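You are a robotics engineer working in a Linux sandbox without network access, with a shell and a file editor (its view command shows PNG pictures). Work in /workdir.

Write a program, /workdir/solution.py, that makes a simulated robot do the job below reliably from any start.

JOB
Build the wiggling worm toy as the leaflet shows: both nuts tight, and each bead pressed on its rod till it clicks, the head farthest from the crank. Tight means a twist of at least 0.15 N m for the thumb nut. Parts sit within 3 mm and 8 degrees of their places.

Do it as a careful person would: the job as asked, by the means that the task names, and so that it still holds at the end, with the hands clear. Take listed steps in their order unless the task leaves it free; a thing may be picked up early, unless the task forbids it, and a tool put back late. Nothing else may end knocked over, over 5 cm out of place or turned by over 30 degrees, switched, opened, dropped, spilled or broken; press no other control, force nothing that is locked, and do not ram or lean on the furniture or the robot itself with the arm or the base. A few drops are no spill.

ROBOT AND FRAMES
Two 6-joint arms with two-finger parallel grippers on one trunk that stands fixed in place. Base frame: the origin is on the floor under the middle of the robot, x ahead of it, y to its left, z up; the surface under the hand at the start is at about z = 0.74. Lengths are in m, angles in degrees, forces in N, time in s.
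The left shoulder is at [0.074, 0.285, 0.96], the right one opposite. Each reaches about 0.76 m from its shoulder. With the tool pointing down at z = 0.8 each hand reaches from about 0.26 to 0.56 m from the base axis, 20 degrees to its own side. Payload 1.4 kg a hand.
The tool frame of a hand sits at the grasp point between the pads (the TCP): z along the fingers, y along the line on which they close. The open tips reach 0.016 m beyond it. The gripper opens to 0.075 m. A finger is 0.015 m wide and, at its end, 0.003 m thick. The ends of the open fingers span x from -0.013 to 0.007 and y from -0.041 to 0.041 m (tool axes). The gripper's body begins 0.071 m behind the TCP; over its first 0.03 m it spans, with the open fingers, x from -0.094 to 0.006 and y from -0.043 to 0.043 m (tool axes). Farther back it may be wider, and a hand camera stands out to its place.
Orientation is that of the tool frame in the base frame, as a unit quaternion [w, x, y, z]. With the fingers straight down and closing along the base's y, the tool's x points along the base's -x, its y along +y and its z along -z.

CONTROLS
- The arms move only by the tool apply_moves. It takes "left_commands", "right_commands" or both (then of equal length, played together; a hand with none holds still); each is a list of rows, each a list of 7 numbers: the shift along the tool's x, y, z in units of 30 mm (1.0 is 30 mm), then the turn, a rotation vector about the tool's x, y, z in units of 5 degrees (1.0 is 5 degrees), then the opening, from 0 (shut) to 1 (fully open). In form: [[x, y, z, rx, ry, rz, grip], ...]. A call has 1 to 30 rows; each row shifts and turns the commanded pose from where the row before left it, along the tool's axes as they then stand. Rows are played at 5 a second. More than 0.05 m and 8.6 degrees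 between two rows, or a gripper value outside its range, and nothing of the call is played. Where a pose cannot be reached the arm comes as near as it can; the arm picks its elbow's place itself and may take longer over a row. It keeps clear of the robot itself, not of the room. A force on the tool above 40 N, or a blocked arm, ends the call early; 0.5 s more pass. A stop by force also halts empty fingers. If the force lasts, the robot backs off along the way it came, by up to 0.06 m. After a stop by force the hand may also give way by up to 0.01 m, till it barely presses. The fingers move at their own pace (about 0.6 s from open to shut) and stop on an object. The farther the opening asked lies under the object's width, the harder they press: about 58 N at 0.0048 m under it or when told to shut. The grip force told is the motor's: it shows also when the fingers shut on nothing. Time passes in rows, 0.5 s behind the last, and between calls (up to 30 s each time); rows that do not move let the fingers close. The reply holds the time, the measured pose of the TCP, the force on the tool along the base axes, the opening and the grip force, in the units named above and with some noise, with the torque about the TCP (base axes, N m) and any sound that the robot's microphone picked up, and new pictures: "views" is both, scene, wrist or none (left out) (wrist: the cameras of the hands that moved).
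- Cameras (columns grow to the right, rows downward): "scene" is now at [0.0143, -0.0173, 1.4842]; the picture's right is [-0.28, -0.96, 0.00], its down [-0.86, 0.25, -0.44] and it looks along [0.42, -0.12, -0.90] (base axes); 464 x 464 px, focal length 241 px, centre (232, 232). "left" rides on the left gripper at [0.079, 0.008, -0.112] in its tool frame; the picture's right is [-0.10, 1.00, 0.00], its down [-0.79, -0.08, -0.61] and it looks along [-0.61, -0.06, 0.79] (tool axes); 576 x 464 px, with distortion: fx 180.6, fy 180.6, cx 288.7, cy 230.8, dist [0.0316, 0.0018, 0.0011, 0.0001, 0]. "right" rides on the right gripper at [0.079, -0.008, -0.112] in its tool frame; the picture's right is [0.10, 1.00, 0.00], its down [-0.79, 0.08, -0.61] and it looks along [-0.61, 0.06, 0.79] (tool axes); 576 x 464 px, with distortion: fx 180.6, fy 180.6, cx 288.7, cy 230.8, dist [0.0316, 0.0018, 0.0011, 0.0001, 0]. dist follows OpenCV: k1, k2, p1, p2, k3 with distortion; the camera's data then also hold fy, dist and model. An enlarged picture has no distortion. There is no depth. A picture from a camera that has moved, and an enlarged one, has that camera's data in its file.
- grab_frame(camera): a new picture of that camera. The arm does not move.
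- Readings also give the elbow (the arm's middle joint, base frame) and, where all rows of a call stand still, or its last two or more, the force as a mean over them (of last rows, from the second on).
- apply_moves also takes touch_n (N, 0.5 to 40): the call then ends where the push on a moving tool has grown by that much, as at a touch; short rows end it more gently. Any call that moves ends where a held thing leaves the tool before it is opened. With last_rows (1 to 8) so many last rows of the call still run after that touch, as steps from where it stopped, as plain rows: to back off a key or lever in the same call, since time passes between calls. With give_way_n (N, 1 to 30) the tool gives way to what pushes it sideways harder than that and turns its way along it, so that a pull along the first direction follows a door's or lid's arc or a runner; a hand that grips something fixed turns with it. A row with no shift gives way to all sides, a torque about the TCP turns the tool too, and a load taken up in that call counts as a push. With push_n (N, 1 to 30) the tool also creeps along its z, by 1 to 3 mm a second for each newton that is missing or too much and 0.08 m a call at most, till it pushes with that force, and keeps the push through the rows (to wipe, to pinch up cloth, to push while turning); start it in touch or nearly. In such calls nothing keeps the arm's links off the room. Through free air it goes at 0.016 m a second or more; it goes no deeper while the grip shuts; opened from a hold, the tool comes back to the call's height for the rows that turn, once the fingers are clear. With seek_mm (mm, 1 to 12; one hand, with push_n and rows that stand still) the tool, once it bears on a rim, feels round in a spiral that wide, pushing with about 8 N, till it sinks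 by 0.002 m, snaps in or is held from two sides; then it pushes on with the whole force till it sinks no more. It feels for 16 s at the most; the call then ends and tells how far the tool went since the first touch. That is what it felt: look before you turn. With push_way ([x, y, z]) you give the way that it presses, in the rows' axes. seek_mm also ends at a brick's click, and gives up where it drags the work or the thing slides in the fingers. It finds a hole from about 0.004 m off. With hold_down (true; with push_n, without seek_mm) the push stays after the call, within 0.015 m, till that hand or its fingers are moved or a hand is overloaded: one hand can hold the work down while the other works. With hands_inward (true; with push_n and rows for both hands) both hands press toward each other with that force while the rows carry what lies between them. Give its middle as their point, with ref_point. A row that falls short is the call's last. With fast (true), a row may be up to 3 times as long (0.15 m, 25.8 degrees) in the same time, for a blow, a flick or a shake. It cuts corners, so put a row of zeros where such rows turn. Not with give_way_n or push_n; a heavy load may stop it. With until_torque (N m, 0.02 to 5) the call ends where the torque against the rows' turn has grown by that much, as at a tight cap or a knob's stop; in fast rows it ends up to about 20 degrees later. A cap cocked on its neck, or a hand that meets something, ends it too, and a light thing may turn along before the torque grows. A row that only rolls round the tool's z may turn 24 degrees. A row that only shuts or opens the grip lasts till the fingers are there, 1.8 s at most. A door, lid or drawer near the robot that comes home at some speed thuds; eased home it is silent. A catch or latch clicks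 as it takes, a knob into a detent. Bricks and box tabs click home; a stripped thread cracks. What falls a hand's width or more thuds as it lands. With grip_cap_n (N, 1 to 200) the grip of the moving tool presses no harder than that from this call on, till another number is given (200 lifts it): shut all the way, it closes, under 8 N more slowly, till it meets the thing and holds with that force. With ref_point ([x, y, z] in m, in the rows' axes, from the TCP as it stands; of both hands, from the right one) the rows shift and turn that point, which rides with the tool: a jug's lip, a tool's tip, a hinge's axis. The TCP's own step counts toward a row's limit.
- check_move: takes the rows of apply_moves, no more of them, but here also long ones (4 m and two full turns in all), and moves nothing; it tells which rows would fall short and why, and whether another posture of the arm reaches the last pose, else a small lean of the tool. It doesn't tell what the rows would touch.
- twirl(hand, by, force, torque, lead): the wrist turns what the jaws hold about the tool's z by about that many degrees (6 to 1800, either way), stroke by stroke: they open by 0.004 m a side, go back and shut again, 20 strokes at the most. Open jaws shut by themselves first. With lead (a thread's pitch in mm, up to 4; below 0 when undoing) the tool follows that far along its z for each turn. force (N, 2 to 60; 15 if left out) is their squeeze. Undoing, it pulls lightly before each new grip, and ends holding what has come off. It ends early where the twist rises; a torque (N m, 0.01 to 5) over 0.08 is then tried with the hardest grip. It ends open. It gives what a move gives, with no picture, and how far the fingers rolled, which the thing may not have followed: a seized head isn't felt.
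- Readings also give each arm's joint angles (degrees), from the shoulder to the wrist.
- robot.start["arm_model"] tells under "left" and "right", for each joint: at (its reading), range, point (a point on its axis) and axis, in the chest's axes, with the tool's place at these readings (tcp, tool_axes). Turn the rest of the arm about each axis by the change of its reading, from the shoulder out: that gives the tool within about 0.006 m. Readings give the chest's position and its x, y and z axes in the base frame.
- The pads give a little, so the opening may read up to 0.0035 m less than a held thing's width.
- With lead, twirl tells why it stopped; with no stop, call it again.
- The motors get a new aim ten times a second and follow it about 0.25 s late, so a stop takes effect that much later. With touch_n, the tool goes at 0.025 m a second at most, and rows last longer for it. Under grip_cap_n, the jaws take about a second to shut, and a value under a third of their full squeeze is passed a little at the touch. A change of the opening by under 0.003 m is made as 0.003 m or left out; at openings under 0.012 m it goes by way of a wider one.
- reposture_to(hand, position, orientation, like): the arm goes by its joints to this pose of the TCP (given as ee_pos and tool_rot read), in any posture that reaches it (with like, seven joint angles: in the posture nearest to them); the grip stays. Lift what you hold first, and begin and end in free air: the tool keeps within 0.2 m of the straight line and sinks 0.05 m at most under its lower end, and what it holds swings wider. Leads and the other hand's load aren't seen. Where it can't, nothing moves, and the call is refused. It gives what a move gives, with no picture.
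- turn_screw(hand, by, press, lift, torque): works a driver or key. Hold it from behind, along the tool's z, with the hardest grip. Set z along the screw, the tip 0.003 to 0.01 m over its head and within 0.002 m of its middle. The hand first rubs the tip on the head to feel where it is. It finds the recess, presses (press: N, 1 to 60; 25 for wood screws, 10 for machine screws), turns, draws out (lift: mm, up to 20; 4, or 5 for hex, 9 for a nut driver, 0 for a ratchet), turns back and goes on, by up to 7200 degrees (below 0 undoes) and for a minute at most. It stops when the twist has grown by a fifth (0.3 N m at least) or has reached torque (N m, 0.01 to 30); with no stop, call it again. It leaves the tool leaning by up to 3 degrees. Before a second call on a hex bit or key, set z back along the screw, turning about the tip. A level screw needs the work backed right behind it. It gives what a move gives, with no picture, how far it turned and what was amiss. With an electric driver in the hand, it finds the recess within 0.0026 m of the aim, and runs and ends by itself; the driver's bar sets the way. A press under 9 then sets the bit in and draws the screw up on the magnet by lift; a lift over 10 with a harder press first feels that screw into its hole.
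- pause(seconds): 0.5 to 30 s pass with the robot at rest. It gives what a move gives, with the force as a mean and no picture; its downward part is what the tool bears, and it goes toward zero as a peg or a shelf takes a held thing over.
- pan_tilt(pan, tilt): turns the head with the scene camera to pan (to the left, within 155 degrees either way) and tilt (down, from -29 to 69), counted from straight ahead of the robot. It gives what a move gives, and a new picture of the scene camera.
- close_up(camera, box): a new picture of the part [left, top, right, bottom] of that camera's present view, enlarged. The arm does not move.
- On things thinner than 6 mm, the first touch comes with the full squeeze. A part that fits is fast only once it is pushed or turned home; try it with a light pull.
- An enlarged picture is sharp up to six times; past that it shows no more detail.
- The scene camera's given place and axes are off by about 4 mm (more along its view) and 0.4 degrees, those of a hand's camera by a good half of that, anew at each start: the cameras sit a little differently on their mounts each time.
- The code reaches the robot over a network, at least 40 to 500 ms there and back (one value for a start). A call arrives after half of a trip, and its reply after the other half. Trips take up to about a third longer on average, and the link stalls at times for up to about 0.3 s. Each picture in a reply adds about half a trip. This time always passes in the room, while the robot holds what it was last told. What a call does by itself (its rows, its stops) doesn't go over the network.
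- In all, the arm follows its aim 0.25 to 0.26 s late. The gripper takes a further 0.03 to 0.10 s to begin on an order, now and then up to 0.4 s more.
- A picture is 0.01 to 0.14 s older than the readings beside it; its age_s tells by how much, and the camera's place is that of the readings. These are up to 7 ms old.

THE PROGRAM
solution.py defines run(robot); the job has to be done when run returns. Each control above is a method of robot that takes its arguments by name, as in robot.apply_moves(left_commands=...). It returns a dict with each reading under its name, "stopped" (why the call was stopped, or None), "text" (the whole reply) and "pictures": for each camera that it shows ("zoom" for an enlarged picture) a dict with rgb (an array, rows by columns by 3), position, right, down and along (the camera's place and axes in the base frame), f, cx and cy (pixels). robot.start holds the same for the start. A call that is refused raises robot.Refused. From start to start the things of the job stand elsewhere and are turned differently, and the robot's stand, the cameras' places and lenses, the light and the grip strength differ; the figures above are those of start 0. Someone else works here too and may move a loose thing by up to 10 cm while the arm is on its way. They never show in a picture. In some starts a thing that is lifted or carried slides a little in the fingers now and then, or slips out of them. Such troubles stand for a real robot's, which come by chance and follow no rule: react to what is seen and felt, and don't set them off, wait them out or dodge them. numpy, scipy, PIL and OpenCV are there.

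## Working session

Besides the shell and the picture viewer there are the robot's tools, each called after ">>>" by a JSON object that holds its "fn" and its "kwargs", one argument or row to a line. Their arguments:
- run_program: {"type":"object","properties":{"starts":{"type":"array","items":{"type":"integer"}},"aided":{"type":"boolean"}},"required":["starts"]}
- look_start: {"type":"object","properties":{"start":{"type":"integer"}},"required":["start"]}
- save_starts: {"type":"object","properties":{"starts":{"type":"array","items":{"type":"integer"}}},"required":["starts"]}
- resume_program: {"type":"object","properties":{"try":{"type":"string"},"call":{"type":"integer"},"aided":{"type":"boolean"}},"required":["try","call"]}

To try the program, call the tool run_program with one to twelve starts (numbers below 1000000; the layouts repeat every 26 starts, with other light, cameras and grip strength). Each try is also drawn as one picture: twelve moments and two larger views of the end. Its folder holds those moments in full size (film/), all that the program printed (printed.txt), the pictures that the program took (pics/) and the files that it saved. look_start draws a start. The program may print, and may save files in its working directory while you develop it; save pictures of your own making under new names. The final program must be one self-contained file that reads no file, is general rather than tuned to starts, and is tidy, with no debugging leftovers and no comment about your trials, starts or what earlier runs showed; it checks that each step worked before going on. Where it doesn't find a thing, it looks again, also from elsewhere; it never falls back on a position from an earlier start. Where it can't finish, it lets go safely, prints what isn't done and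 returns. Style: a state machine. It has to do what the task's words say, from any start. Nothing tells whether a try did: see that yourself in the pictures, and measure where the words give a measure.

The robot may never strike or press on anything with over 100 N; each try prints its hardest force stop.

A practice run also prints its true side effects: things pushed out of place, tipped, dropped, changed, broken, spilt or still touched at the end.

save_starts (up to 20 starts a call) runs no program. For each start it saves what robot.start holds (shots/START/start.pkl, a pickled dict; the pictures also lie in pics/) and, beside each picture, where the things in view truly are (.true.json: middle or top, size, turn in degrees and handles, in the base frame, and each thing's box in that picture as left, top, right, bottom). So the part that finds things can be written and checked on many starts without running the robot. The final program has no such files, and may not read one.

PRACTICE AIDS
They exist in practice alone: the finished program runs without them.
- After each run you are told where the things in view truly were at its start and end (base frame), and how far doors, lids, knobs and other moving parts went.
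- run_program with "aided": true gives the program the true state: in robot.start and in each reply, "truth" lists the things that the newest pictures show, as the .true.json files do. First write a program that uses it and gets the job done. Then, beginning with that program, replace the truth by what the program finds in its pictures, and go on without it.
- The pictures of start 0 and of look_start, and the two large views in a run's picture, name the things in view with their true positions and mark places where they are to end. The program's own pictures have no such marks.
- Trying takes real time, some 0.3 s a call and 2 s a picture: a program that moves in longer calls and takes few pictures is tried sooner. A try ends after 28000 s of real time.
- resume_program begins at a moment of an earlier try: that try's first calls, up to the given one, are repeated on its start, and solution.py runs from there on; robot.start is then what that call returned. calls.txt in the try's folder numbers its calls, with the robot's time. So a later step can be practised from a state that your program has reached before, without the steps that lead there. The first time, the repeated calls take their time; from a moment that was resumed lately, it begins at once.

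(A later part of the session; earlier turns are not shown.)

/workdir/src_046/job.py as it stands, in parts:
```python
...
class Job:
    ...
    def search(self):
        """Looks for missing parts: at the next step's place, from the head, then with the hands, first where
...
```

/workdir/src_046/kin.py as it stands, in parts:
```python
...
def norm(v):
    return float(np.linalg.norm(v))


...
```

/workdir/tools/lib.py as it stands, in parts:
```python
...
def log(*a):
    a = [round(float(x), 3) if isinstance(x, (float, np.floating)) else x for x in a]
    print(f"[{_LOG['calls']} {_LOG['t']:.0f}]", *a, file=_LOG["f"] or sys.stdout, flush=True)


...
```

View /workdir/v/a.png

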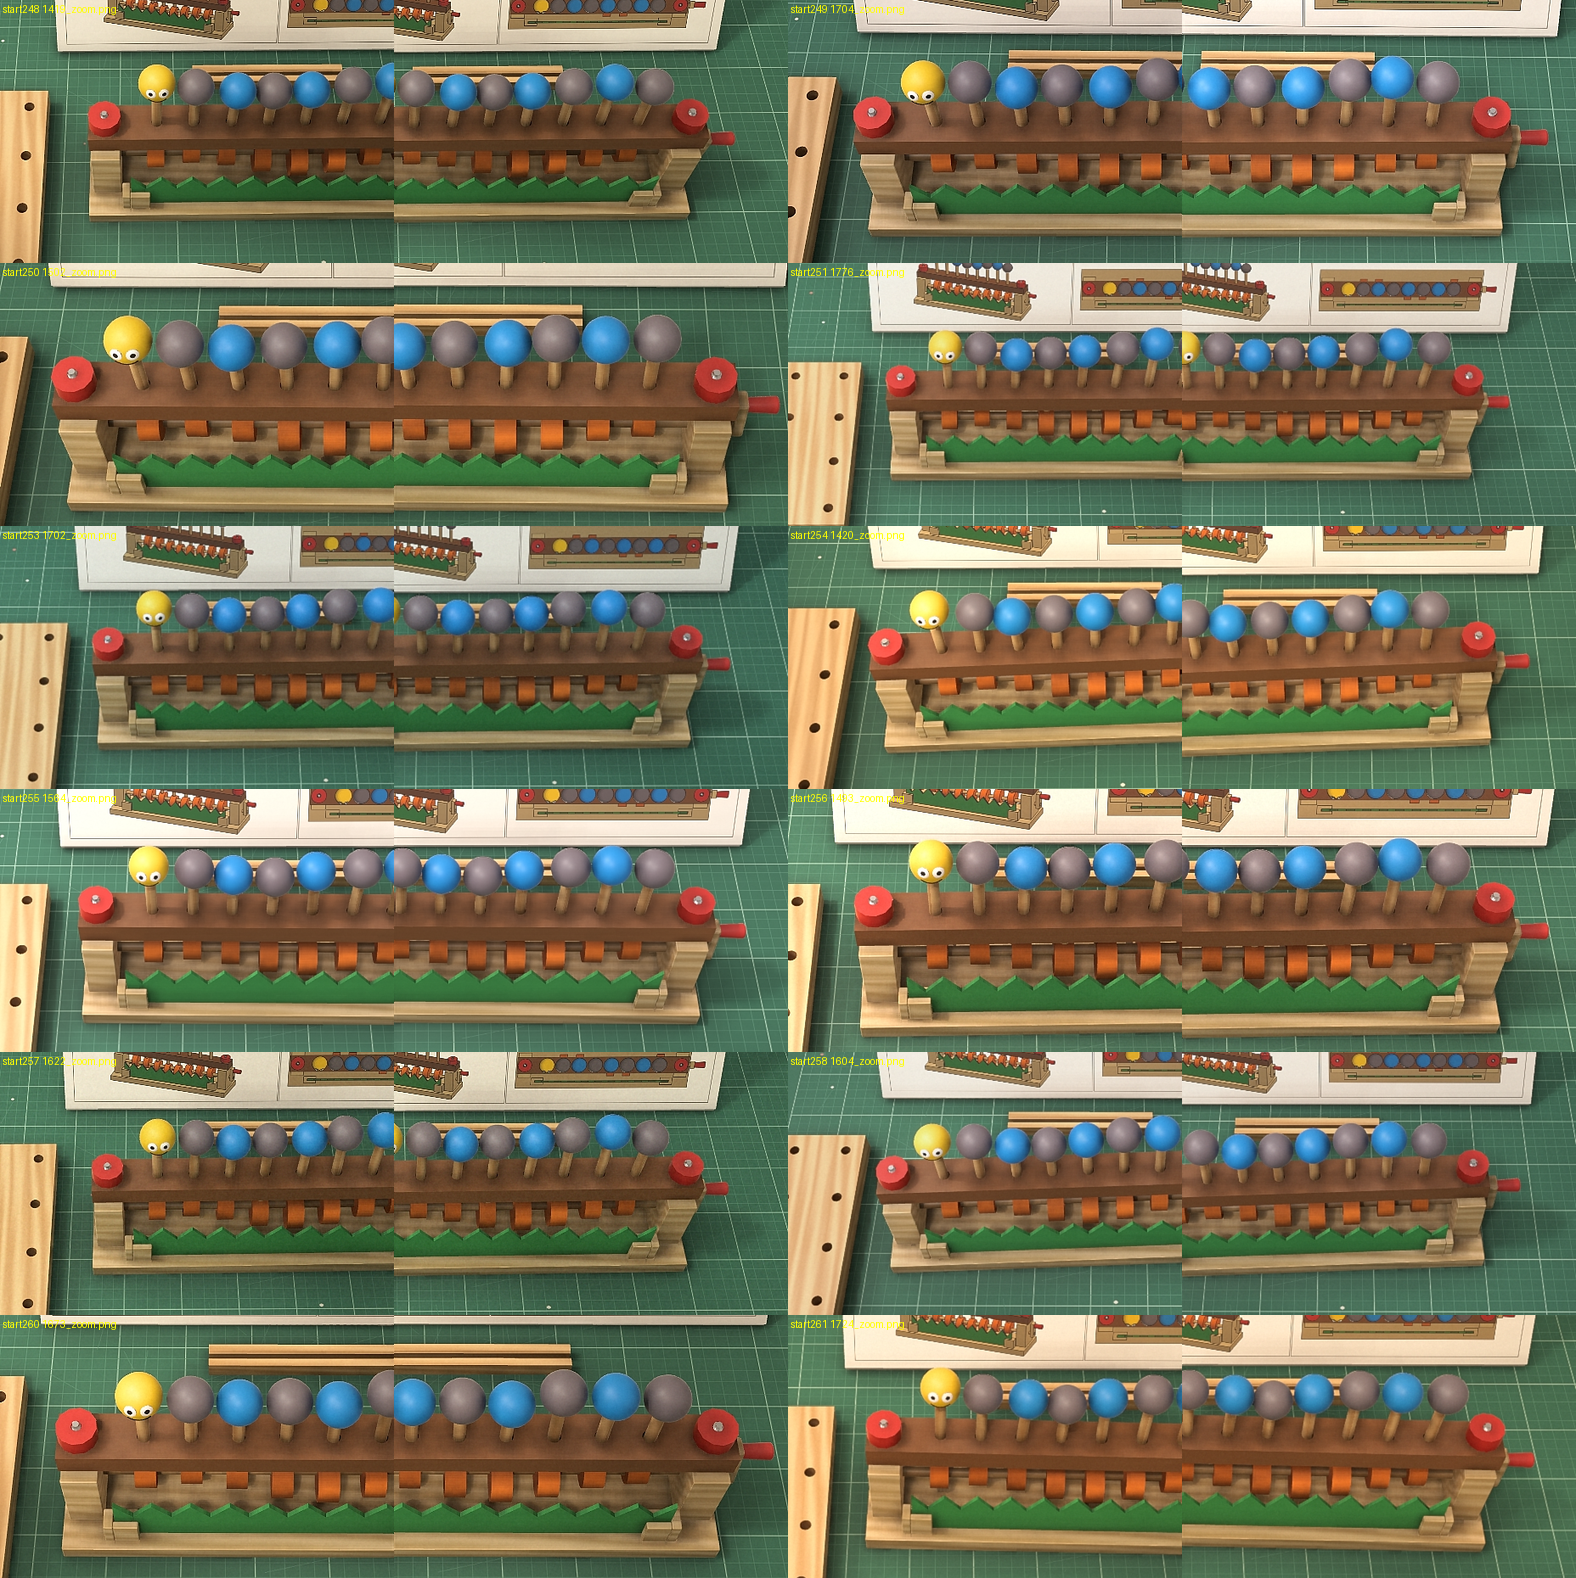

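```bash
cd /workdir && cat > tools/end46.py <<'E'
import numpy as np
np.set_printoptions(precision=1,suppress=True,linewidth=200)
# bar, card, 8 rods, 2 nuts, head, 3 beads  (mm)
D={
248:"412 -112 832 380 -112 784 413 -157 854 413 -7 857 412 -37 855 413 -97 845 412 -217 855 413 -187 857 413 -127 848 412 -68 849 413 -258 847 411 34 847 414 -7 897 414 -97 885 412 -69 888 412 -37 894",
249:"408 38 832 375 37 784 405 142 857 406 83 848 407 22 849 409 -37 857 406 113 853 408 53 845 409 -8 855 408 -67 853 408 -108 847 405 184 847 403 142 897 408 -67 893 406 21 888 406 113 893",
250:"408 35 832 375 35 784 407 140 857 407 80 848 408 -11 854 408 -70 854 407 110 854 408 49 845 408 19 848 407 -40 857 407 -111 847 407 181 847 406 140 897 408 -11 894 406 80 887 409 -71 893",
251:"508 -59 832 475 -59 784 509 -134 857 506 46 857 506 -14 848 508 -74 848 508 -165 854 507 16 854 508 -44 845 508 -104 854 506 88 847 508 -204 847 506 46 897 509 -44 885 504 -14 888 507 -105 893",
253:"507 -58 832 475 -58 784 505 48 857 505 18 854 505 -12 848 507 -72 848 507 -163 854 507 -132 857 508 -102 854 507 -43 845 504 89 847 508 -203 847 503 48 897 508 -100 894 507 -71 888 506 -163 894",
254:"408 38 832 376 37 784 404 143 857 405 83 849 410 -7 854 411 -66 855 405 112 855 408 53 845 409 23 848 411 -36 857 402 185 847 413 -107 847 405 143 897 405 110 894 409 22 887 411 -66 894",
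255:"507 -59 832 475 -58 784 507 46 857 507 15 854 507 -14 848 508 -74 848 506 -164 854 506 -134 857 507 -105 854 507 -44 845 506 -204 847 508 88 847 506 46 897 506 14 893 505 -14 887 506 -106 894",
256:"511 -60 832 479 -60 784 509 45 857 510 15 854 510 -15 848 512 -74 848 513 -165 854 512 -134 857 512 -106 854 512 -44 845 508 87 847 514 -205 847 508 45 897 509 15 894 510 -16 888 512 -44 885",
257:"456 -109 832 424 -110 784 457 -154 854 457 -125 848 454 -35 854 456 -94 845 456 -214 854 458 -184 857 454 -4 857 455 -65 848 454 37 847 457 -255 847 453 -4 897 458 -94 885 454 -64 888 458 -153 894",
258:"407 41 832 375 39 784 402 146 857 404 85 848 409 -4 854 410 -65 854 403 115 854 406 56 845 408 26 848 409 -34 857 413 -105 847 401 186 847 400 146 897 403 114 894 408 26 888 406 56 885",
260:"353 -59 832 322 -58 784 353 16 853 353 46 857 353 -13 847 354 -103 855 353 -164 853 353 -73 849 354 -44 845 352 -134 857 354 88 847 354 -204 847 352 46 897 355 -44 885 351 -73 888 355 -103 894",
261:"502 -104 832 471 -103 784 502 -149 854 503 -119 848 502 -89 845 503 -60 848 499 -210 854 499 -179 857 504 -29 854 506 1 857 506 43 847 499 -249 847 506 1 897 503 -29 894 498 -179 897 502 -149 894"}
ys=105-30*np.arange(8); zs=851+6*np.cos(np.radians(60*np.arange(8)))
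for s,t in D.items():
    P=np.array(t.split(),float).reshape(-1,3); n=P[10:12]; n=n[np.argsort(-n[:,1])]
    y=(n[0]-n[1])/np.linalg.norm(n[0]-n[1]); x=np.cross(y,[0,0,1]); R=np.c_[x,y,[0,0,1]]
    out=[]
    for o in (n.mean(0),P[0]):
        L=(P-o*(1,1,0))@R
        def off(p,dz): i=np.argmin(abs(ys-p[1])); return np.linalg.norm(p-(0,ys[i],zs[i]+dz))
        out+=[max(off(p,0) for p in L[2:10]),np.array([off(p,39.7) for p in L[12:]])]
    print(s,'bar-nuts',((P[0]-n.mean(0))@R)[:2],'| frame: rods %.1f'%out[0],out[1],'| bar: rods %.1f'%out[2],out[3])
E
python3 tools/end46.py; python3 tools/sv.py '043_*' | tail -60; grep -n "def sway" -A14 src/find.py; grep -n "def home" -A22 src/find.py;  grep -n "def track_toy" -A26 src/find.py
```

```text
248 bar-nuts [0. 0.] | frame: rods 1.7 [2.7 2.1 2.  0.6] | bar: rods 1.7 [2.7 2.1 2.  0.6]
249 bar-nuts [ 1.5 -0. ] | frame: rods 2.5 [2.6 0.8 2.1 0.8] | bar: rods 2.2 [4.1 1.3 3.  1.4]
250 bar-nuts [1. 0.] | frame: rods 1.4 [1.  1.4 1.2 2.3] | bar: rods 1.0 [2.  1.  2.1 1.6]
251 bar-nuts [ 1. -1.] | frame: rods 2.0 [1.1 2.3 2.9 2.1] | bar: rods 1.7 [1.3 1.1 3.7 1.8]
253 bar-nuts [ 1. -1.] | frame: rods 1.6 [1.6 2.4 1.3 1.8] | bar: rods 1.7 [2.8 3.  2.  2.5]
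254 bar-nuts [ 0.5 -1. ] | frame: rods 2.2 [1.7 4.  2.3 0.5] | bar: rods 1.7 [1.  3.  1.3 1.4]
255 bar-nuts [ 0. -1.] | frame: rods 2.1 [2.  3.4 2.6 3.1] | bar: rods 1.1 [1.7 2.6 2.4 2.1]
256 bar-nuts [-0. -1.] | frame: rods 2.0 [1.3 1.1 2.  1.3] | bar: rods 1.6 [0.9 0.5 1.  1.7]
257 bar-nuts [ 0.5 -0. ] | frame: rods 1.7 [1.5 2.7 1.1 2.3] | bar: rods 1.6 [1.9 2.2 1.6 1.9]
258 bar-nuts [0.  0.5] | frame: rods 1.5 [2.8 1.7 0.7 0.7] | bar: rods 1.7 [2.7 2.2 0.5 0.5]
260 bar-nuts [-1. -1.] | frame: rods 2.2 [2.3 1.4 3.  1. ] | bar: rods 1.7 [1.  2.  2.3 2.3]
261 bar-nuts [-0.5 -1. ] | frame: rods 2.3 [1.4 1.7 2.9 1.2] | bar: rods 1.5 [1.5 0.9 2.2 1.1]
== tart130
  2.0, 0.9  -3.5, 1.0  -2.2, 0.0   2.3, 0.8  -1.7,-2.1  -3.0, 1.1   3.6, 0.3  -3.7,-0.1  2.01 1.96
  2.1, 0.8 r-0.3,-0.3  -2.3,-0.1 r 2.1, 0.5 r 1.3,-0.1 r 0.7, 1.4 r 2.5, 0.5 r-1.4, 0.6  2.49
== tart131
  3.6,-0.8   3.7,-4.1  -2.9,-0.9  -0.9,-0.6   3.5,-3.0   3.9,-0.8  -0.4,-0.6   3.5, 2.2  0.0 0.0
r-2.5,-0.1 r-1.5, 0.1 r-1.1, 0.5  -1.0,-0.5 r 3.6,-2.7 r 3.2, 0.9  -0.5,-0.5 r 0.1,-0.7  0.0
r-2.1,-0.4  -1.9, 0.1  -0.9, 0.4  -1.0,-0.5 r 1.6, 0.6 r 0.7,-0.1  -0.8,-0.5   0.0,-0.8  0.0
== tart157
== tart208
  0.6,-0.6  -3.5,-0.0  -2.2,-0.6   1.5,-0.1  -3.0, 3.1   1.2, 3.3   3.4, 0.3  -2.0,-0.2  3.29 2.23
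  1.1,-0.5 r-1.3,-1.0  -2.3,-0.6   1.6, 0.0 r 2.0,-0.8 r 0.9,-1.1 r 0.3,-0.2  -1.6, 0.3  13.9 2.26
== tart209
== tart216
  1.4, 0.3  -2.4, 0.3  -2.1, 0.3   2.8, 0.4  -3.1, 3.5  -2.8,-1.1  -3.1,-3.5  -3.4,-3.6  3.83 4.24
  1.4, 0.5 l-0.4, 2.9  -2.1, 0.4 l 1.0, 0.1 l-1.1,-1.3 l 0.7,-1.9 l 1.6, 0.7 l-3.5,-0.1  4.31
  1.4, 0.6 l-0.7, 0.3  -2.1, 0.4   1.1, 0.2  -3.1,-1.4   0.7,-1.9   1.7, 0.7 l-1.9,-0.9  4.34
  1.5, 0.6  -0.6, 0.4  -2.1, 0.4   1.1, 0.3 l 0.5,-0.4   0.8,-1.9   1.8, 0.6  -2.0,-1.0  4.11
== tart234
  3.8,-0.2   4.1,-2.1   3.7, 1.1   3.3, 0.5   3.8, 0.1   3.9, 1.5   3.4,-0.1   3.2,-1.1  -3.8 -7.2
l-0.9, 0.1 l-1.9, 0.8 l-0.6, 1.3 l-0.6, 0.6 l 1.9, 0.5 l-3.2, 0.1 l-1.8, 0.1 l-0.9,-0.4  -7.2
 -0.9, 0.1  -2.0, 0.9  -0.4, 1.4  -0.6, 0.7   1.8, 0.6 r 0.2,-0.9  -1.9, 0.2  -0.5,-0.4  -6.7
== tart236
 -1.9, 0.6  -2.7,-0.2  -2.0, 2.1   1.9, 0.2   0.6, 1.6   0.8, 3.7   2.6, 0.4  -3.2, 0.0  -0.3 -0.3
 -2.1, 0.4 l-2.6, 0.1 l-1.4,-0.3   1.9,-0.1   0.5, 1.6 l-0.5,-0.7 l-1.2,-0.0 l 1.6,-1.5  -0.5
== tart243
 -0.7, 0.3   3.8, 0.4   3.6, 3.5  -1.2, 0.2  -2.7,-3.1   3.9, 0.4  -0.8, 0.0   2.9, 3.2  2.38 2.15
 -1.3, 0.5 l 3.7, 1.7 l 1.0, 0.7  -1.5, 0.3 l 0.5, 0.5 l 3.9,-0.2  -2.5, 1.7 r 0.1, 0.0  2.59
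 -1.3, 0.3 l-3.1,-0.3   3.5, 2.5  -1.5, 0.3  -0.0, 0.6 l 3.9,-0.2 r-1.6,-0.2   0.3, 1.6  2.49
 -1.7, 0.4 l 0.9,-0.3 l-2.9, 0.1  -1.5, 0.2  -2.5, 1.0 l-0.3, 0.7  -1.9,-0.2   0.9, 1.9  2.56
 -2.0, 0.2   3.7,-1.2 r-1.9, 0.1  -1.5, 0.1 r 1.8, 0.5  -3.2,-2.5  -2.1,-0.4   2.3, 2.1  2.1
 -2.0, 0.3 l 0.0,-1.4  -2.2, 0.1  -1.4, 0.3   1.6, 0.9 l 0.6, 1.6  -2.2, 0.0 r-0.6,-1.0  2.77
== tart247
  2.4, 1.2   4.1, 0.7   3.4,-3.1   2.6,-0.2   3.7, 1.0   3.2, 3.4   3.3, 0.5   3.6,-2.8  -7.3 -7.3
l 3.3, 0.7 l-0.9, 0.1 l-2.3, 0.5 l-1.6, 0.2 l 3.8, 0.8 l-2.8,-1.6 l-1.0, 0.1 l 0.7,-0.6  -7.1
l-0.8, 0.6  -1.3, 0.0 l-2.2, 0.6  -1.6, 0.2 l-2.5,-1.6 l-2.0,-1.2  -1.2, 0.1   0.8,-3.0  -7.2
 -1.1, 0.5  -1.8,-0.2 l 1.0, 1.9  -1.7, 0.1 l-1.6, 0.9 l 0.9, 0.3  -1.2,-0.0 l-3.4, 0.7  -7.1
 -1.1, 0.5  -2.1,-0.2   1.6, 1.9  -1.6, 0.1  -2.6, 1.2   1.0,-0.0  -1.2,-0.0 r-2.1,-0.5  -8.0
 -1.1, 0.5  -2.3,-0.2 l-2.2, 0.1  -1.6, 0.1 l 0.5, 0.9   1.0,-0.5  -1.2,-0.0  -2.5, 0.1  -8.0
== tart252
 -1.9, 0.6  -2.6,-0.1  -1.6, 2.4  -1.5, 0.3   1.3, 3.0   2.8, 3.2  -1.8, 0.7   4.5, 2.8  6.98 7.02
 -2.5, 1.0 l 4.4, 2.4 l-1.6, 1.5  -1.9, 0.1 l-0.6, 2.1 l 2.3,-1.6  -2.0, 0.7 l-1.0, 1.1  7.02
l-1.5, 0.9 l-2.4, 1.7  -1.8, 1.4  -1.8,-0.1  -0.6, 2.0 l 1.3,-1.5  -2.1, 0.5  -1.9, 1.2  7.02
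 -1.8, 0.9 l-1.8, 1.8 l-1.3, 0.9  -1.9,-0.1  -0.7, 2.1   1.5,-1.7  -2.0, 0.5  -2.1, 1.0  7.02
== tart259
 -1.6, 0.1  -3.2,-0.1  -1.4, 0.5   2.1,-0.2  -3.2,-1.0   3.9,-3.7  -3.5,-0.1  -2.5,-0.5  2.14 0.91
 -1.9,-0.0 l-2.0,-0.0  -1.6, 0.0   2.0,-0.3 l-3.1, 0.8 l-1.9, 2.4 l-0.3, 0.2 l-2.6,-0.2  2.17
 -2.3,-0.0  -2.6,-0.1  -1.8,-0.1   2.0,-0.3 r 0.5,-0.2 r 0.7, 0.3  -0.5,-0.1 r-1.1,-1.7  1.79
250:    def sway(self, views, bead):
251-        """Measures how far a bead that is home is from where it would be on an upright rod and an unturned cam."""
252-        upright = self.home("rod", bead.place)[0].p + (ROD_HALF - BEAD_SEAT) * EZ
253-        guess = bead.pose.shifted((upright - bead.pose.p) * EZ)
254-        fit = max((self.fit(views, bead.kind, guess, reaches, mm(3, 3, 0)) for reaches in (FINE, WIDE)), key=lambda f: f.share)
255-        bead.pose = fit.pose if fit.share > 0.42 else guess
256-        log("   sway", bead.place, (bead.pose.p - upright)[:2] * 1e3, fit.share, fit.count, true_sway(self, bead.place))  # DEV
257-        return bead.pose.p - upright + (cam_middles(self.phase) - cam_middles(0))[bead.place] * EZ
258-
259-    def round_spots(self, view, kind, near=None, radius=0.0):
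260-        """Places where something round of the kind's size and colour seems to lie, best first."""
261-        size, height = (NUT_R, NUT_HALF) if kind == "nut" else (BEAD_R, BEAD_FLAT)
262-        x, y = np.meshgrid(np.arange(-0.23, 0.32, 0.003), np.arange(-0.56, 0.45, 0.003))
263-        X = self.site @ np.c_[x.ravel(), y.ravel(), np.zeros(x.size)]
264-        if near is not None:
96:    def home(self, kind, place, short=0.0):
97-        """Where a part belongs, or so far short of that, and how much higher it first meets what takes it."""
98-        if kind in BEADS:
99-            top = self.fitted("rod", place).pose @ (ROD_HALF * EZ)
100-            return Pose(self.toy.R, top - BEAD_SEAT * EZ), BEAD_FLAT + BEAD_SEAT
101-        if kind == "rod":
102-            x, y, z = cam_middles(self.phase)[place]
103-            z += np.sqrt(CAM_R ** 2 - max(abs(x) - 0.003, 0) ** 2)
104-            point, entry = vec(0, y, z + ROD_HALF), BAR_TOP - z
105-        elif kind == "nut":
106-            point, entry = vec(0, STUD_Y[place], BAR_TOP + NUT_HALF), STUD_TOP - BAR_TOP
107-        elif kind == "bar":
108-            point, entry = (BAR_TOP - BAR_HALF[2]) * EZ, STUD_TOP - POSTS[0][1][2]
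109-        else:
110-            point, entry = CARD_HOME, SLOTS[0][1][2] - CARD_HOME[2]
111-        return self.toy @ Pose(None, point + short * EZ), entry - short
112-
113-    def is_home(self, part, proud=0.0):
114-        """Whether a fitted part is at its place, or stands at most so far proud of it. A bead sways with its rod."""
115-        off = self.home(part.kind, part.place)[0].inv() @ part.pose
116-        log("   placed", part.kind, part.place, off.p * 1e3, angle(off.R[:, 2], EZ))  # DEV
117-        aside = 0.008 if part.kind in BEADS else 0.0035
118-        return norm(off.p[:2]) < aside and -0.0035 < off.p[2] < proud + 0.0035 and angle(off.R[:, 2], EZ) < 8
206:    def track_toy(self, views):
207-        """Follows the toy, which is light and slides: by its bar once that is on, else by its frame.
208-        Tells whether the views show it."""
209-        bar = self.fitted("bar", 0)
210-        kind, on_toy = ("bar", self.toy.inv() @ bar.pose) if bar else ("frame", Pose())
211-        pose = self.toy @ on_toy  # DEV
212-
213-        def fit_from(toy, reaches):
214-            return self.fit(views, kind, toy @ on_toy, reaches, mm(4, 4, 0), (0, 0, 1.5))
215-
216-        fit = fit_from(self.toy, FINE)
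217-        for span in (15, 40, 100):
218-            if fit.share < (0.56 if span == 15 else 0.45):
219-                guesses = [self.toy, *self.seek(views, "frame", self.toy, mm(span, span, 0), (0, 0, min(0.4 * span, 30)))]
220-                other = max((fit_from(guess, WIDE) for guess in guesses), key=lambda f: f.share)
221-                fit = other if other.share > fit.share + 0.05 else fit
222-        log("   toy", kind, (pose.inv() @ fit.pose).p[:2] * 1e3, np.degrees(rotvec(pose.R.T @ fit.pose.R)[2]), fit.share, fit.count)  # DEV
223-        dbg("toy", views, fit, toy=self.toy, pose=fit.pose)  # DEV
224-        if fit.share > (0.34 if self.fitted("rod", 0) else 0.4) and fit.count > 40:
225-            self.move_toy(fit.pose @ on_toy.inv())
226-            return True
227-        return False
228-
229-    def track_cams(self, views):
230-        """Follows the camshaft, which turns under a hard push on a rod, and what rides on it."""
231-        def shape(x, view):
232-            eye = self.toy.inv() @ view.pose.p
```

```bash
cd /workdir && grep -h "sway" runs/039_start1*/log.txt | head -12; ls runs | grep -c 039; cat tools/sv.py
```

```text
[1405 2463]    sway 1 [3.42 0.46] 0.882 97  rod [1.1 0.1] t3
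[1405 2463]    sway 3 [3.49 1.87] 0.944 136  rod [1.2 1. ] t4 bead [3.2 2. ] t4
[1405 2463]    sway 5 [ 3.77 -3.37] 0.965 139  rod [ 1.4 -1.1] t5 bead [ 3.4 -3.1] t5
[1405 2463]    sway 7 [3.23 1.69] 0.967 59  rod [1.5 0.9] t3
[1405 2463]    sway 2 [3.72 3.27] 0.903 121  rod [1.6 1.1] t5
[1405 2463]    sway 4 [3.67 0.28] 0.944 136  rod [ 0.8 -0. ] t3 bead [ 3.8 -0. ] t3
[1405 2463]    sway 6 [ 3.28 -0.94] 0.952 80  rod [ 0.9 -0.1] t3
[1405 2463]    sway 0 [ 2.97 -1.38] 0.625 45  rod [ 1.5 -0.9] t3 bead [ 2.5 -1.9] t3
[1411 2478]    sway 0 [ 2.36 -2.45] 0.779 74  rod [ 1.4 -0.8] t3 bead [ 2.4 -1.8] t3
[1426 2499]    sway 1 [ 2.88 -0.71] 0.854 70  rod [1.  0.1] t3
[1440 2519]    sway 2 [3.53 3.21] 0.936 73  rod [1.6 1.1] t5
[1455 2540]    sway 3 [3.14 1.28] 0.893 75  rod [1.2 1. ] t3 bead [3.2 2. ] t3
12
import re,sys,glob
for d in sorted(glob.glob('/workdir/runs/'+sys.argv[1])):
    print('==',d[-7:]); row={}; st=None; done=set(); ph=''
    for l in open(d+'/log.txt'):
        m=re.match(r'\[\d+ \d+\] ([A-Z]+) ',l)
        if m: st=m[1]
        m=re.search(r' straighten (\d) (.)',l)
        if m: done.add((int(m[1]),m[2]))
        m=re.search(r' sway (\d) \[ *(\S+) +(\S+?) *\]',l)
        if m and st=='INSPECT': row[int(m[1])]=(float(m[2]),float(m[3]))
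        m=re.search(r' inspect .*phase (\S+)',l)
        if m: ph+=' '+m[1][:4]
        if ' offsets ' in l:
            D=dict(done)
            print(' '.join(f"{D.get(i,' ')}{row[i][0]:4.1f},{row[i][1]:4.1f}" if i in row else ' '*10 for i in range(8)),ph); row={}; done=set(); ph=''
```

```bash
cd /workdir && cat start0/pics/000_scene.json | head -60; ls start0/pics shots | head -40; cat shots/0/pics/*scene*.true.json 2>/dev/null | head -c 2500
```

```text
{"position": [0.0143, -0.0173, 1.4842], "right": [-0.2758, -0.9612, 0.0], "down": [-0.8624, 0.2474, -0.4417], "along": [0.4246, -0.1218, -0.8972], "f": 241.3, "cx": 232.0, "cy": 232.0, "age_s": 0.112}shots:
0
1
10
11
12
13
14
15
16
17
18
19
2
20
21
22
23
24
25
3
4
5
6
7
8
9

start0/pics:
000_left.json
000_left.png
000_right.json
000_right.png
000_scene.json
000_scene.png
{"time_s": 0.0, "things": [{"name": "guide bar", "centre": [0.215, -0.063, 0.758], "size": [0.32, 0.032, 0.018], "yaw": -90.0, "tilt": 0, "foot_top_z": [0.749, 0.767], "box": [178, 258, 282, 298]}, {"name": "grass card", "centre": [0.46, -0.063, 0.773], "size": [0.252, 0.003, 0.043], "yaw": -90.0, "tilt": 0, "foot_top_z": [0.752, 0.795], "box": [188, 197, 247, 218]}, {"name": "push rod", "centre": [0.27, 0.204, 0.791], "size": [0.008, 0.008, 0.085], "yaw": -90.0, "tilt": 0, "foot_top_z": [0.749, 0.834], "box": [130, 276, 141, 285]}, {"name": "push rod", "centre": [0.32, 0.204, 0.791], "size": [0.008, 0.008, 0.085], "yaw": -90.0, "tilt": 0, "foot_top_z": [0.749, 0.834], "box": [129, 260, 139, 269]}, {"name": "push rod", "centre": [0.37, 0.204, 0.791], "size": [0.008, 0.008, 0.085], "yaw": -90.0, "tilt": 0, "foot_top_z": [0.749, 0.834], "box": [127, 244, 137, 254]}, {"name": "push rod", "centre": [0.42, 0.204, 0.791], "size": [0.008, 0.008, 0.085], "yaw":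 -90.0, "tilt": 0, "foot_top_z": [0.749, 0.834], "box": [126, 230, 136, 241]}, {"name": "push rod", "centre": [0.27, 0.156, 0.791], "size": [0.008, 0.008, 0.085], "yaw": -90.0, "tilt": 0, "foot_top_z": [0.749, 0.834], "box": [148, 272, 157, 280]}, {"name": "push rod", "centre": [0.32, 0.156, 0.791], "size": [0.008, 0.008, 0.085], "yaw": -90.0, "tilt": 0, "foot_top_z": [0.749, 0.834], "box": [146, 255, 155, 265]}, {"name": "push rod", "centre": [0.37, 0.156, 0.791], "size": [0.008, 0.008, 0.085], "yaw": -90.0, "tilt": 0, "foot_top_z": [0.749, 0.834], "box": [143, 240, 153, 250]}, {"name": "push rod", "centre": [0.42, 0.156, 0.791], "size": [0.008, 0.008, 0.085], "yaw": -90.0, "tilt": 0, "foot_top_z": [0.749, 0.834]}, {"name": "thumb nut", "centre": [0.277, -0.093, 0.755], "size": [0.026, 0.026, 0.013], "yaw": 32.0, "tilt": 0, "foot_top_z": [0.749, 0.762], "box": [231, 252, 239, 261]}, {"name": "thumb nut", "centre": [0.184, -0.257, 0.755], "size": [0.026, 0.026, 0.013], "yaw": -65.0, "tilt": 0, "foot_top_z": [0.749, 0.762]}, {"name": "head bead", "centre": [0.346, -0.449, 0.753], "size": [0.028, 0.027, 0.026], "yaw": 133.0, "tilt": 116, "foot_top_z": [0.73, 0.776], "box": [323, 208, 331, 217]}, {"name": "body bead", "centre": [0.261, -0.27, 0.762], "size": [0.028, 0.027, 0.026], "yaw": 123.0, "tilt": 0, "foot_top_z": [0.749, 0.775], "box": [284, 242, 293, 251]}, {"name": "body bead", "centre": [0.43, -0.363, 0.762], "size": [0.028, 0.027, 0.026], "yaw": -90.0, "tilt": 0, "foot_top_z": [0.749, 0.775], "box": [
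```

```bash
cd /workdir && cat > tools/s10.py <<'E'
import re,sys,glob,numpy as np
np.set_printoptions(precision=2,suppress=True)
A=[]
for d in sorted(glob.glob('/workdir/runs/'+sys.argv[1])):
    st=None; E={}
    for l in open(d+'/log.txt'):
        m=re.match(r'\[\d+ \d+\] ([A-Z]+) ',l)
        if m: st=m[1]
        m=re.search(r' sway (\d) \[ *(\S+) +(\S+?) *\].*bead \[ *(\S+) +(\S+?) *\]',l)
        if m: E.setdefault(st,[]).append((int(m[1]),float(m[2])-float(m[4]),float(m[3])-float(m[5])))
    for k,v in E.items():
        v=np.array(v); print(d[-7:],k,len(v),v[:,1:].mean(0),v[:,1:].std(0), 'head',v[v[:,0]==0,1:].mean(0) if (v[:,0]==0).any() else '')
        if k=='INSPECT': A+=list(v)
A=np.array(A); print(A[:,1:].mean(0),A[:,1:].std(0))
for i in range(8): print(i,(A[:,0]==i).sum(),A[A[:,0]==i,1:].mean(0),A[A[:,0]==i,1:].std(0))
E
python3 tools/s10.py '039_*' 2>/dev/null; sed -n 1,180p src/kit.py
```

```text
tart156 INSPECT 12 [0.11 0.07] [0.26 0.31] head [0.14 0.4 ]
tart156 STRAIGHTEN 4 [-0.04 -0.38] [0.28 0.31] head [-0.04 -0.65]
tart157 INSPECT 28 [ 0.73 -0.18] [0.35 0.24] head [ 0.88 -0.06]
tart157 STRAIGHTEN 6 [ 0.45 -0.02] [0.38 0.29] head [1.08 0.15]
tart158 INSPECT 12 [ 0.81 -0.33] [0.59 0.25] head [ 1.72 -0.32]
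tart158 STRAIGHTEN 4 [0.64 0.08] [0.61 0.45] head [ 1.66 -0.29]
tart160 INSPECT 20 [0.83 0.27] [0.63 0.63] head [1.51 0.44]
tart160 STRAIGHTEN 10 [ 0.14 -0.46] [0.47 0.62] head 
tart161 INSPECT 12 [0.39 0.34] [0.45 0.33] head [1.   0.05]
tart161 STRAIGHTEN 6 [0.19 0.34] [0.21 0.52] head [0.2  0.03]
tart162 INSPECT 18 [0.54 0.42] [0.61 0.3 ] head [0.12 0.4 ]
tart162 STRAIGHTEN 8 [0.35 0.27] [0.4  0.27] head [0.04 0.33]
tart164 INSPECT 12 [0.11 0.19] [0.33 0.23] head [0.41 0.26]
tart164 STRAIGHTEN 3 [ 0.39 -0.07] [0.42 0.52] head 
tart165 INSPECT 12 [0.1  0.68] [0.42 0.34] head [-0.07  0.59]
tart165 STRAIGHTEN 6 [0.21 0.46] [0.68 0.32] head [-0.36  0.82]
tart172 INSPECT 44 [-0.11  0.09] [0.32 0.38] head [0.02 0.4 ]
tart172 STRAIGHTEN 19 [-0.31 -0.28] [0.35 0.43] head [-0.24 -0.35]
tart173 INSPECT 12 [0.93 0.76] [0.58 0.28] head [1.8 0.8]
tart173 STRAIGHTEN 5 [0.56 0.41] [0.44 0.66] head 
tart174 INSPECT 8 [ 0.66 -0.1 ] [0.25 0.55] head [ 0.82 -0.42]
tart174 STRAIGHTEN 2 [ 0.3  -1.06] [0.07 0.01] head 
tart181 INSPECT 20 [0.59 0.36] [0.54 0.3 ] head [1.29 0.39]
tart181 STRAIGHTEN 8 [0.37 0.12] [0.59 0.22] head [1.08 0.35]
[0.42 0.18] [0.59 0.46]
0 54 [0.7  0.28] [0.69 0.41]
1 22 [0.53 0.45] [0.5  0.51]
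2 30 [0.27 0.2 ] [0.51 0.51]
3 18 [0.48 0.02] [0.21 0.42]
4 11 [0.02 0.29] [0.23 0.32]
5 36 [0.18 0.19] [0.33 0.41]
6 13 [ 1.14 -0.03] [0.35 0.29]
7 26 [ 0.04 -0.1 ] [0.49 0.46]


# ---------------------------------------------------------------- the kit
# The toy's axes: origin on the mat under the camshaft's middle, x from the card's slots to the back,
# y away from the crank, z up.
def mm(*a):
    return np.array(a, float) / 1000


def mirrored(lo, hi):
    return [(lo, hi), (vec(lo[0], -hi[1], lo[2]), vec(hi[0], -lo[1], hi[2]))]


BASE = (mm(-45, -162, 0), mm(40, 162, 14))
POSTS = mirrored(mm(-24, 134, 14), mm(24, 158, 73.8))
SLOTS = mirrored(mm(-39, 110, 14), mm(-25, 133, 35.7))
ROD_Y = list(mm(*range(105, -106, -30)))
SHAFT_Z, CAM_R, CAM_HALF, CAM_THROW = 0.044, 0.016, 0.007, 0.006
CAMSHAFT = [(mm(-20, -112, 32), mm(20, 112, 54)), (mm(-12, -112, 24), mm(12, 112, 64))]
CRANK = [(mm(-7, -171, -8), mm(7, -158, 25)), (mm(-6, -191, 12), mm(6, -171, 24))]  # from the shaft's middle
RACK = (mm(-107, 203, 0), mm(77, 283, 22))
RACK_HOLES = [mm(x, y, 0) for x in (-90, -40, 10, 60) for y in (219, 267)]
HOLDER = (mm(91, -70, 0), mm(109, 70, 14))
MAT = (mm(-195.4, -332.4, -30), mm(290, 307.6, 0))
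TABLE = (mm(-225, -620, -60), mm(450, 600, -9))
LEAFLET = (Pose(turn(EY, 30), mm(129, -12.4, 0)), mm(0, -211, -30), mm(50, 211, 310))
PLATE = mm(-150, -440, 813), mm(161, 440, 846)  # of the robot's trunk, in the base frame
TRUNK = [(PLATE[0], PLATE[1] + mm(6, 0, 6))] + mirrored(mm(0, 245, 850), mm(115, 355, 1000))
STUDS = mirrored(mm(-3, 143, 74), mm(3, 149, 107))
STUD_Y, STUD_TOP = (0.146, -0.146), 0.107
BAR_HALF = mm(16, 160, 9)
BAR_TOP = 0.092
CARD_START, CARD_HOME = mm(100, 0, 3), mm(-32, 0, 14)
CARD_HEIGHT, TOOTH = 0.043, 0.0252
CARD_PLAY = 7  # degrees by which the card can lean in its holder
NUT_R, NUT_HALF, LEAD = 0.013, 0.0065, 0.001
ROD_R, ROD_HALF = 0.004, 0.0425
BEAD_R, BEAD_FLAT, BEAD_SEAT = 0.014, 0.0125, 0.004
BEAD_RESTS = (0, 80, 116)  # tilts at which a bead lies still
BEADS = ("grey", "blue", "head")
ROUND_KINDS = ("nut",) + BEADS
STEPS = ([("card", 0), ("bar", 0), ("nut", 0), ("nut", 1)] + [("rod", i) for i in range(7, -1, -1)]
         + [("grey", i) for i in (1, 3, 5, 7)] + [("blue", i) for i in (2, 4, 6)] + [("head", 0)])
THICKNESS = {"card": 0.003, "bar": 0.018, "nut": 0.025, "rod": 2 * ROD_R, **{kind: 2 * BEAD_R for kind in BEADS}}
FRAME_BOXES = [BASE] + POSTS + SLOTS
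TOY_BOXES = FRAME_BOXES + CAMSHAFT


def cam_middles(phase):
    a = np.radians(phase + 60 * np.arange(8))
    return np.c_[CAM_THROW * np.sin(a), ROD_Y, SHAFT_Z + CAM_THROW * np.cos(a)]


def hue_test(low, high, sat, val=0.1):
    return lambda v: ((v.hue - low) % 360 < high - low) & (v.sat > sat) & (v.val > val)


COLOURS = {
    "cam": hue_test(12, 32, 0.68, 0.15),
    "nut": hue_test(-20, 11, 0.38),
    "bar": hue_test(5, 36, 0.3, 0.08),
    "rod": hue_test(18, 52, 0.2, 0.2),
    "card": hue_test(90, 138, 0.38),
    "blue": hue_test(190, 235, 0.42),
    "head": hue_test(36, 64, 0.6, 0.2),
    "grey": lambda v: (v.sat < 0.34) & (v.val > 0.12) & ~v.mat_mask(),
}


class Prism:
    """Outline of an anticlockwise polygon drawn out along z, with round holes (x, y, radius)."""

    def __init__(self, corners, half, step, holes=(), frame=Pose()):
        self.frame, self.half = frame, half
        self.corners = np.c_[np.array(corners), np.zeros(len(corners))]
        self.normals = np.cross(np.roll(self.corners, -1, 0) - self.corners, EZ)
        rows, tags = [], []
        for i, (a, b) in enumerate(zip(self.corners, np.roll(self.corners, -1, 0))):
            for face in (-1, 0, 1):
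                up = half * EZ
                rows.append(edge(a + face * up, b + face * up, step) if face else edge(a - up, a + up, step))
                tags += [(i, face)] * len(rows[-1])
        for x, y, r in holes:
            for face in (-1, 1):
                rows.append(ring(vec(x, y, face * half), EZ, r, 16))
                tags += [(-1, face)] * 16
        self.rows = placed(frame, np.vstack(rows))
        self.side, self.face = np.array(tags).T

    def __call__(self, eye):
        eye = self.frame.inv() @ eye
        shown = np.sum((eye - self.corners) * self.normals, 1) > 0
        rim = (self.face * eye[2] > self.half) | (shown[self.side] & (self.side >= 0))
        return self.rows, np.where(self.face == 0, shown[self.side] != shown[self.side - 1], rim)


def rod_outline(eye):
    ends = [ring(s * (ROD_HALF - 0.00065) * EZ, EZ, ROD_R - 0.0001, 16) for s in (-1, 1)]
    rows = np.vstack([flanks(-0.041 * EZ, 0.041 * EZ, ROD_R, eye, 30)] + ends)
    outer = (rows[:, :2] @ eye[:2]) * (eye[2] - rows[:, 2]) * rows[:, 2] < 0
    return rows, outer | (np.arange(len(rows)) < 60)


def bead_outline(eye):
    rows = ball_outline(np.zeros(3), BEAD_R, eye)
    return rows, np.ones(len(rows), bool)


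def frame_outline(eye):
    rows = [box_edges(*box, (10, 50 if box is BASE else 6, 5)) for box in FRAME_BOXES]
    rows += [flanks(vec(0, y, 0.076), vec(0, y, STUD_TOP), 0.003, eye, 8) for y in STUD_Y]
    return np.vstack(rows), np.ones(sum(map(len, rows)), bool)


OUTLINES = {
    "card": Prism([(-0.126, 0.004), (-0.122, 0), (0.122, 0), (0.126, 0.004)]
                  + [(0.126 - k * TOOTH / 2, 0.028 if k % 2 else CARD_HEIGHT) for k in range(21)],
                  0.0015, 0.005, frame=Pose(np.c_[EY, EZ, EX])),
    "bar": Prism([BAR_HALF[:2] * s for s in ((1, 1), (-1, 1), (-1, -1), (1, -1))], BAR_HALF[2], 0.004,
                 [(0, y, 0.00405) for y in ROD_Y] + [(0, y, 0.0032) for y in STUD_Y]),
    "nut": Prism(ring(np.zeros(3), EZ, NUT_R, 12)[:, :2], NUT_HALF, 0.003, [(0, 0, 0.0032)]),
    "rod": rod_outline, "grey": bead_outline, "blue": bead_outline, "head": bead_outline, "frame": frame_outline,
}

# By what share along its axes a part may look larger or smaller than it is.
SWELL = {"nut": vec(0.007, 0.007, 0.014), "rod": vec(0.03, 0.03, 0), **{kind: vec(0.012, 0.012, 0.012) for kind in BEADS}}
SCREENS = {"bar": (-BAR_HALF, BAR_HALF), "card": (mm(-1.5, -126, 0), mm(1.5, 126, 40))}
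# Each part as a rounded box: middle, half sizes, radius.
BULK = {
    "card": (mm(0, 0, 21.5), mm(0, 124.5, 20), 0.0015), "bar": (mm(0, 0, 0), BAR_HALF - 0.003, 0.003),
    "nut": (mm(0, 0, 0), mm(6, 6, 0), 0.0065), "rod": (mm(0, 0, 0), mm(0, 0, 38.5), ROD_R),
    **{kind: (mm(0, 0, 0), mm(0, 0, 0), BEAD_R) for kind in BEADS},
}


class Part:
    """A part, where it was last seen, and the place on the toy that it has been fitted to."""

    def __init__(self, kind, pose, place=None):
        self.kind, self.pose, self.place = kind, pose, place
        self.maybe_tipped, self.bad_grips = kind in BEADS, []

    def balls(self):
        """Balls (x, y, z, radius) that stand for the part, in its own axes."""
        middle, half, radius = BULK[self.kind]
        steps = [np.linspace(-h, h, 2 + int(h / 0.006)) if h else [0.0] for h in half]
        points = np.stack(np.meshgrid(*steps), -1).reshape(-1, 3) + middle
        return np.c_[points, np.full(len(points), radius)]


def moved_balls(pose, balls):
    middles = pose @ balls[:, :3]
    return np.concatenate([middles, np.broadcast_to(balls[:, 3:], middles[..., :1].shape)], -1)


class Room:
    """What a hand must keep clear of, by a margin: boxes (pose, low corner, high corner) and parts."""

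    def __init__(self, boxes=(), parts=(), margin=0.0):
        self.margin = margin
        boxes = [(Pose(), *box) for box in TRUNK] + list(boxes)
        self.solids = [(pose.R, pose @ ((lo + hi) / 2), (hi - lo) / 2, 0.0) for pose, lo, hi in boxes]
        self.solids += [(part.pose.R, part.pose @ BULK[part.kind][0], *BULK[part.kind][1:]) for part in parts]

    def clearance(self, balls, enough=0.02):
        """For each set of balls its least gap to the room."""
        def gaps(points, R, middle, half, radius):
            d = np.abs(R.T @ points.reshape(-1, 3).T - (middle @ R)[:, None]) - half[:, None]
            outside = np.sqrt(np.sum(np.maximum(d, 0) ** 2, 0))
            return (outside + np.minimum(d.max(0), 0) - radius).reshape(points.shape[:-1])

        points, radii = balls[..., :3], balls[..., 3] + self.margin
        least = np.full(len(balls), enough)
        low, high = points.min(0, initial=9), points.max(0, initial=-9)
        middles, spreads = (low + high) / 2, np.linalg.norm(high - low, axis=1) / 2 + radii.max(0, initial=0)
        for solid in self.solids:
            near = gaps(middles, *solid) < spreads + enough
            if near.any():
                least = np.minimum(least, (gaps(points[:, near], *solid) - radii[:, near]).min(1))
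        return least
```

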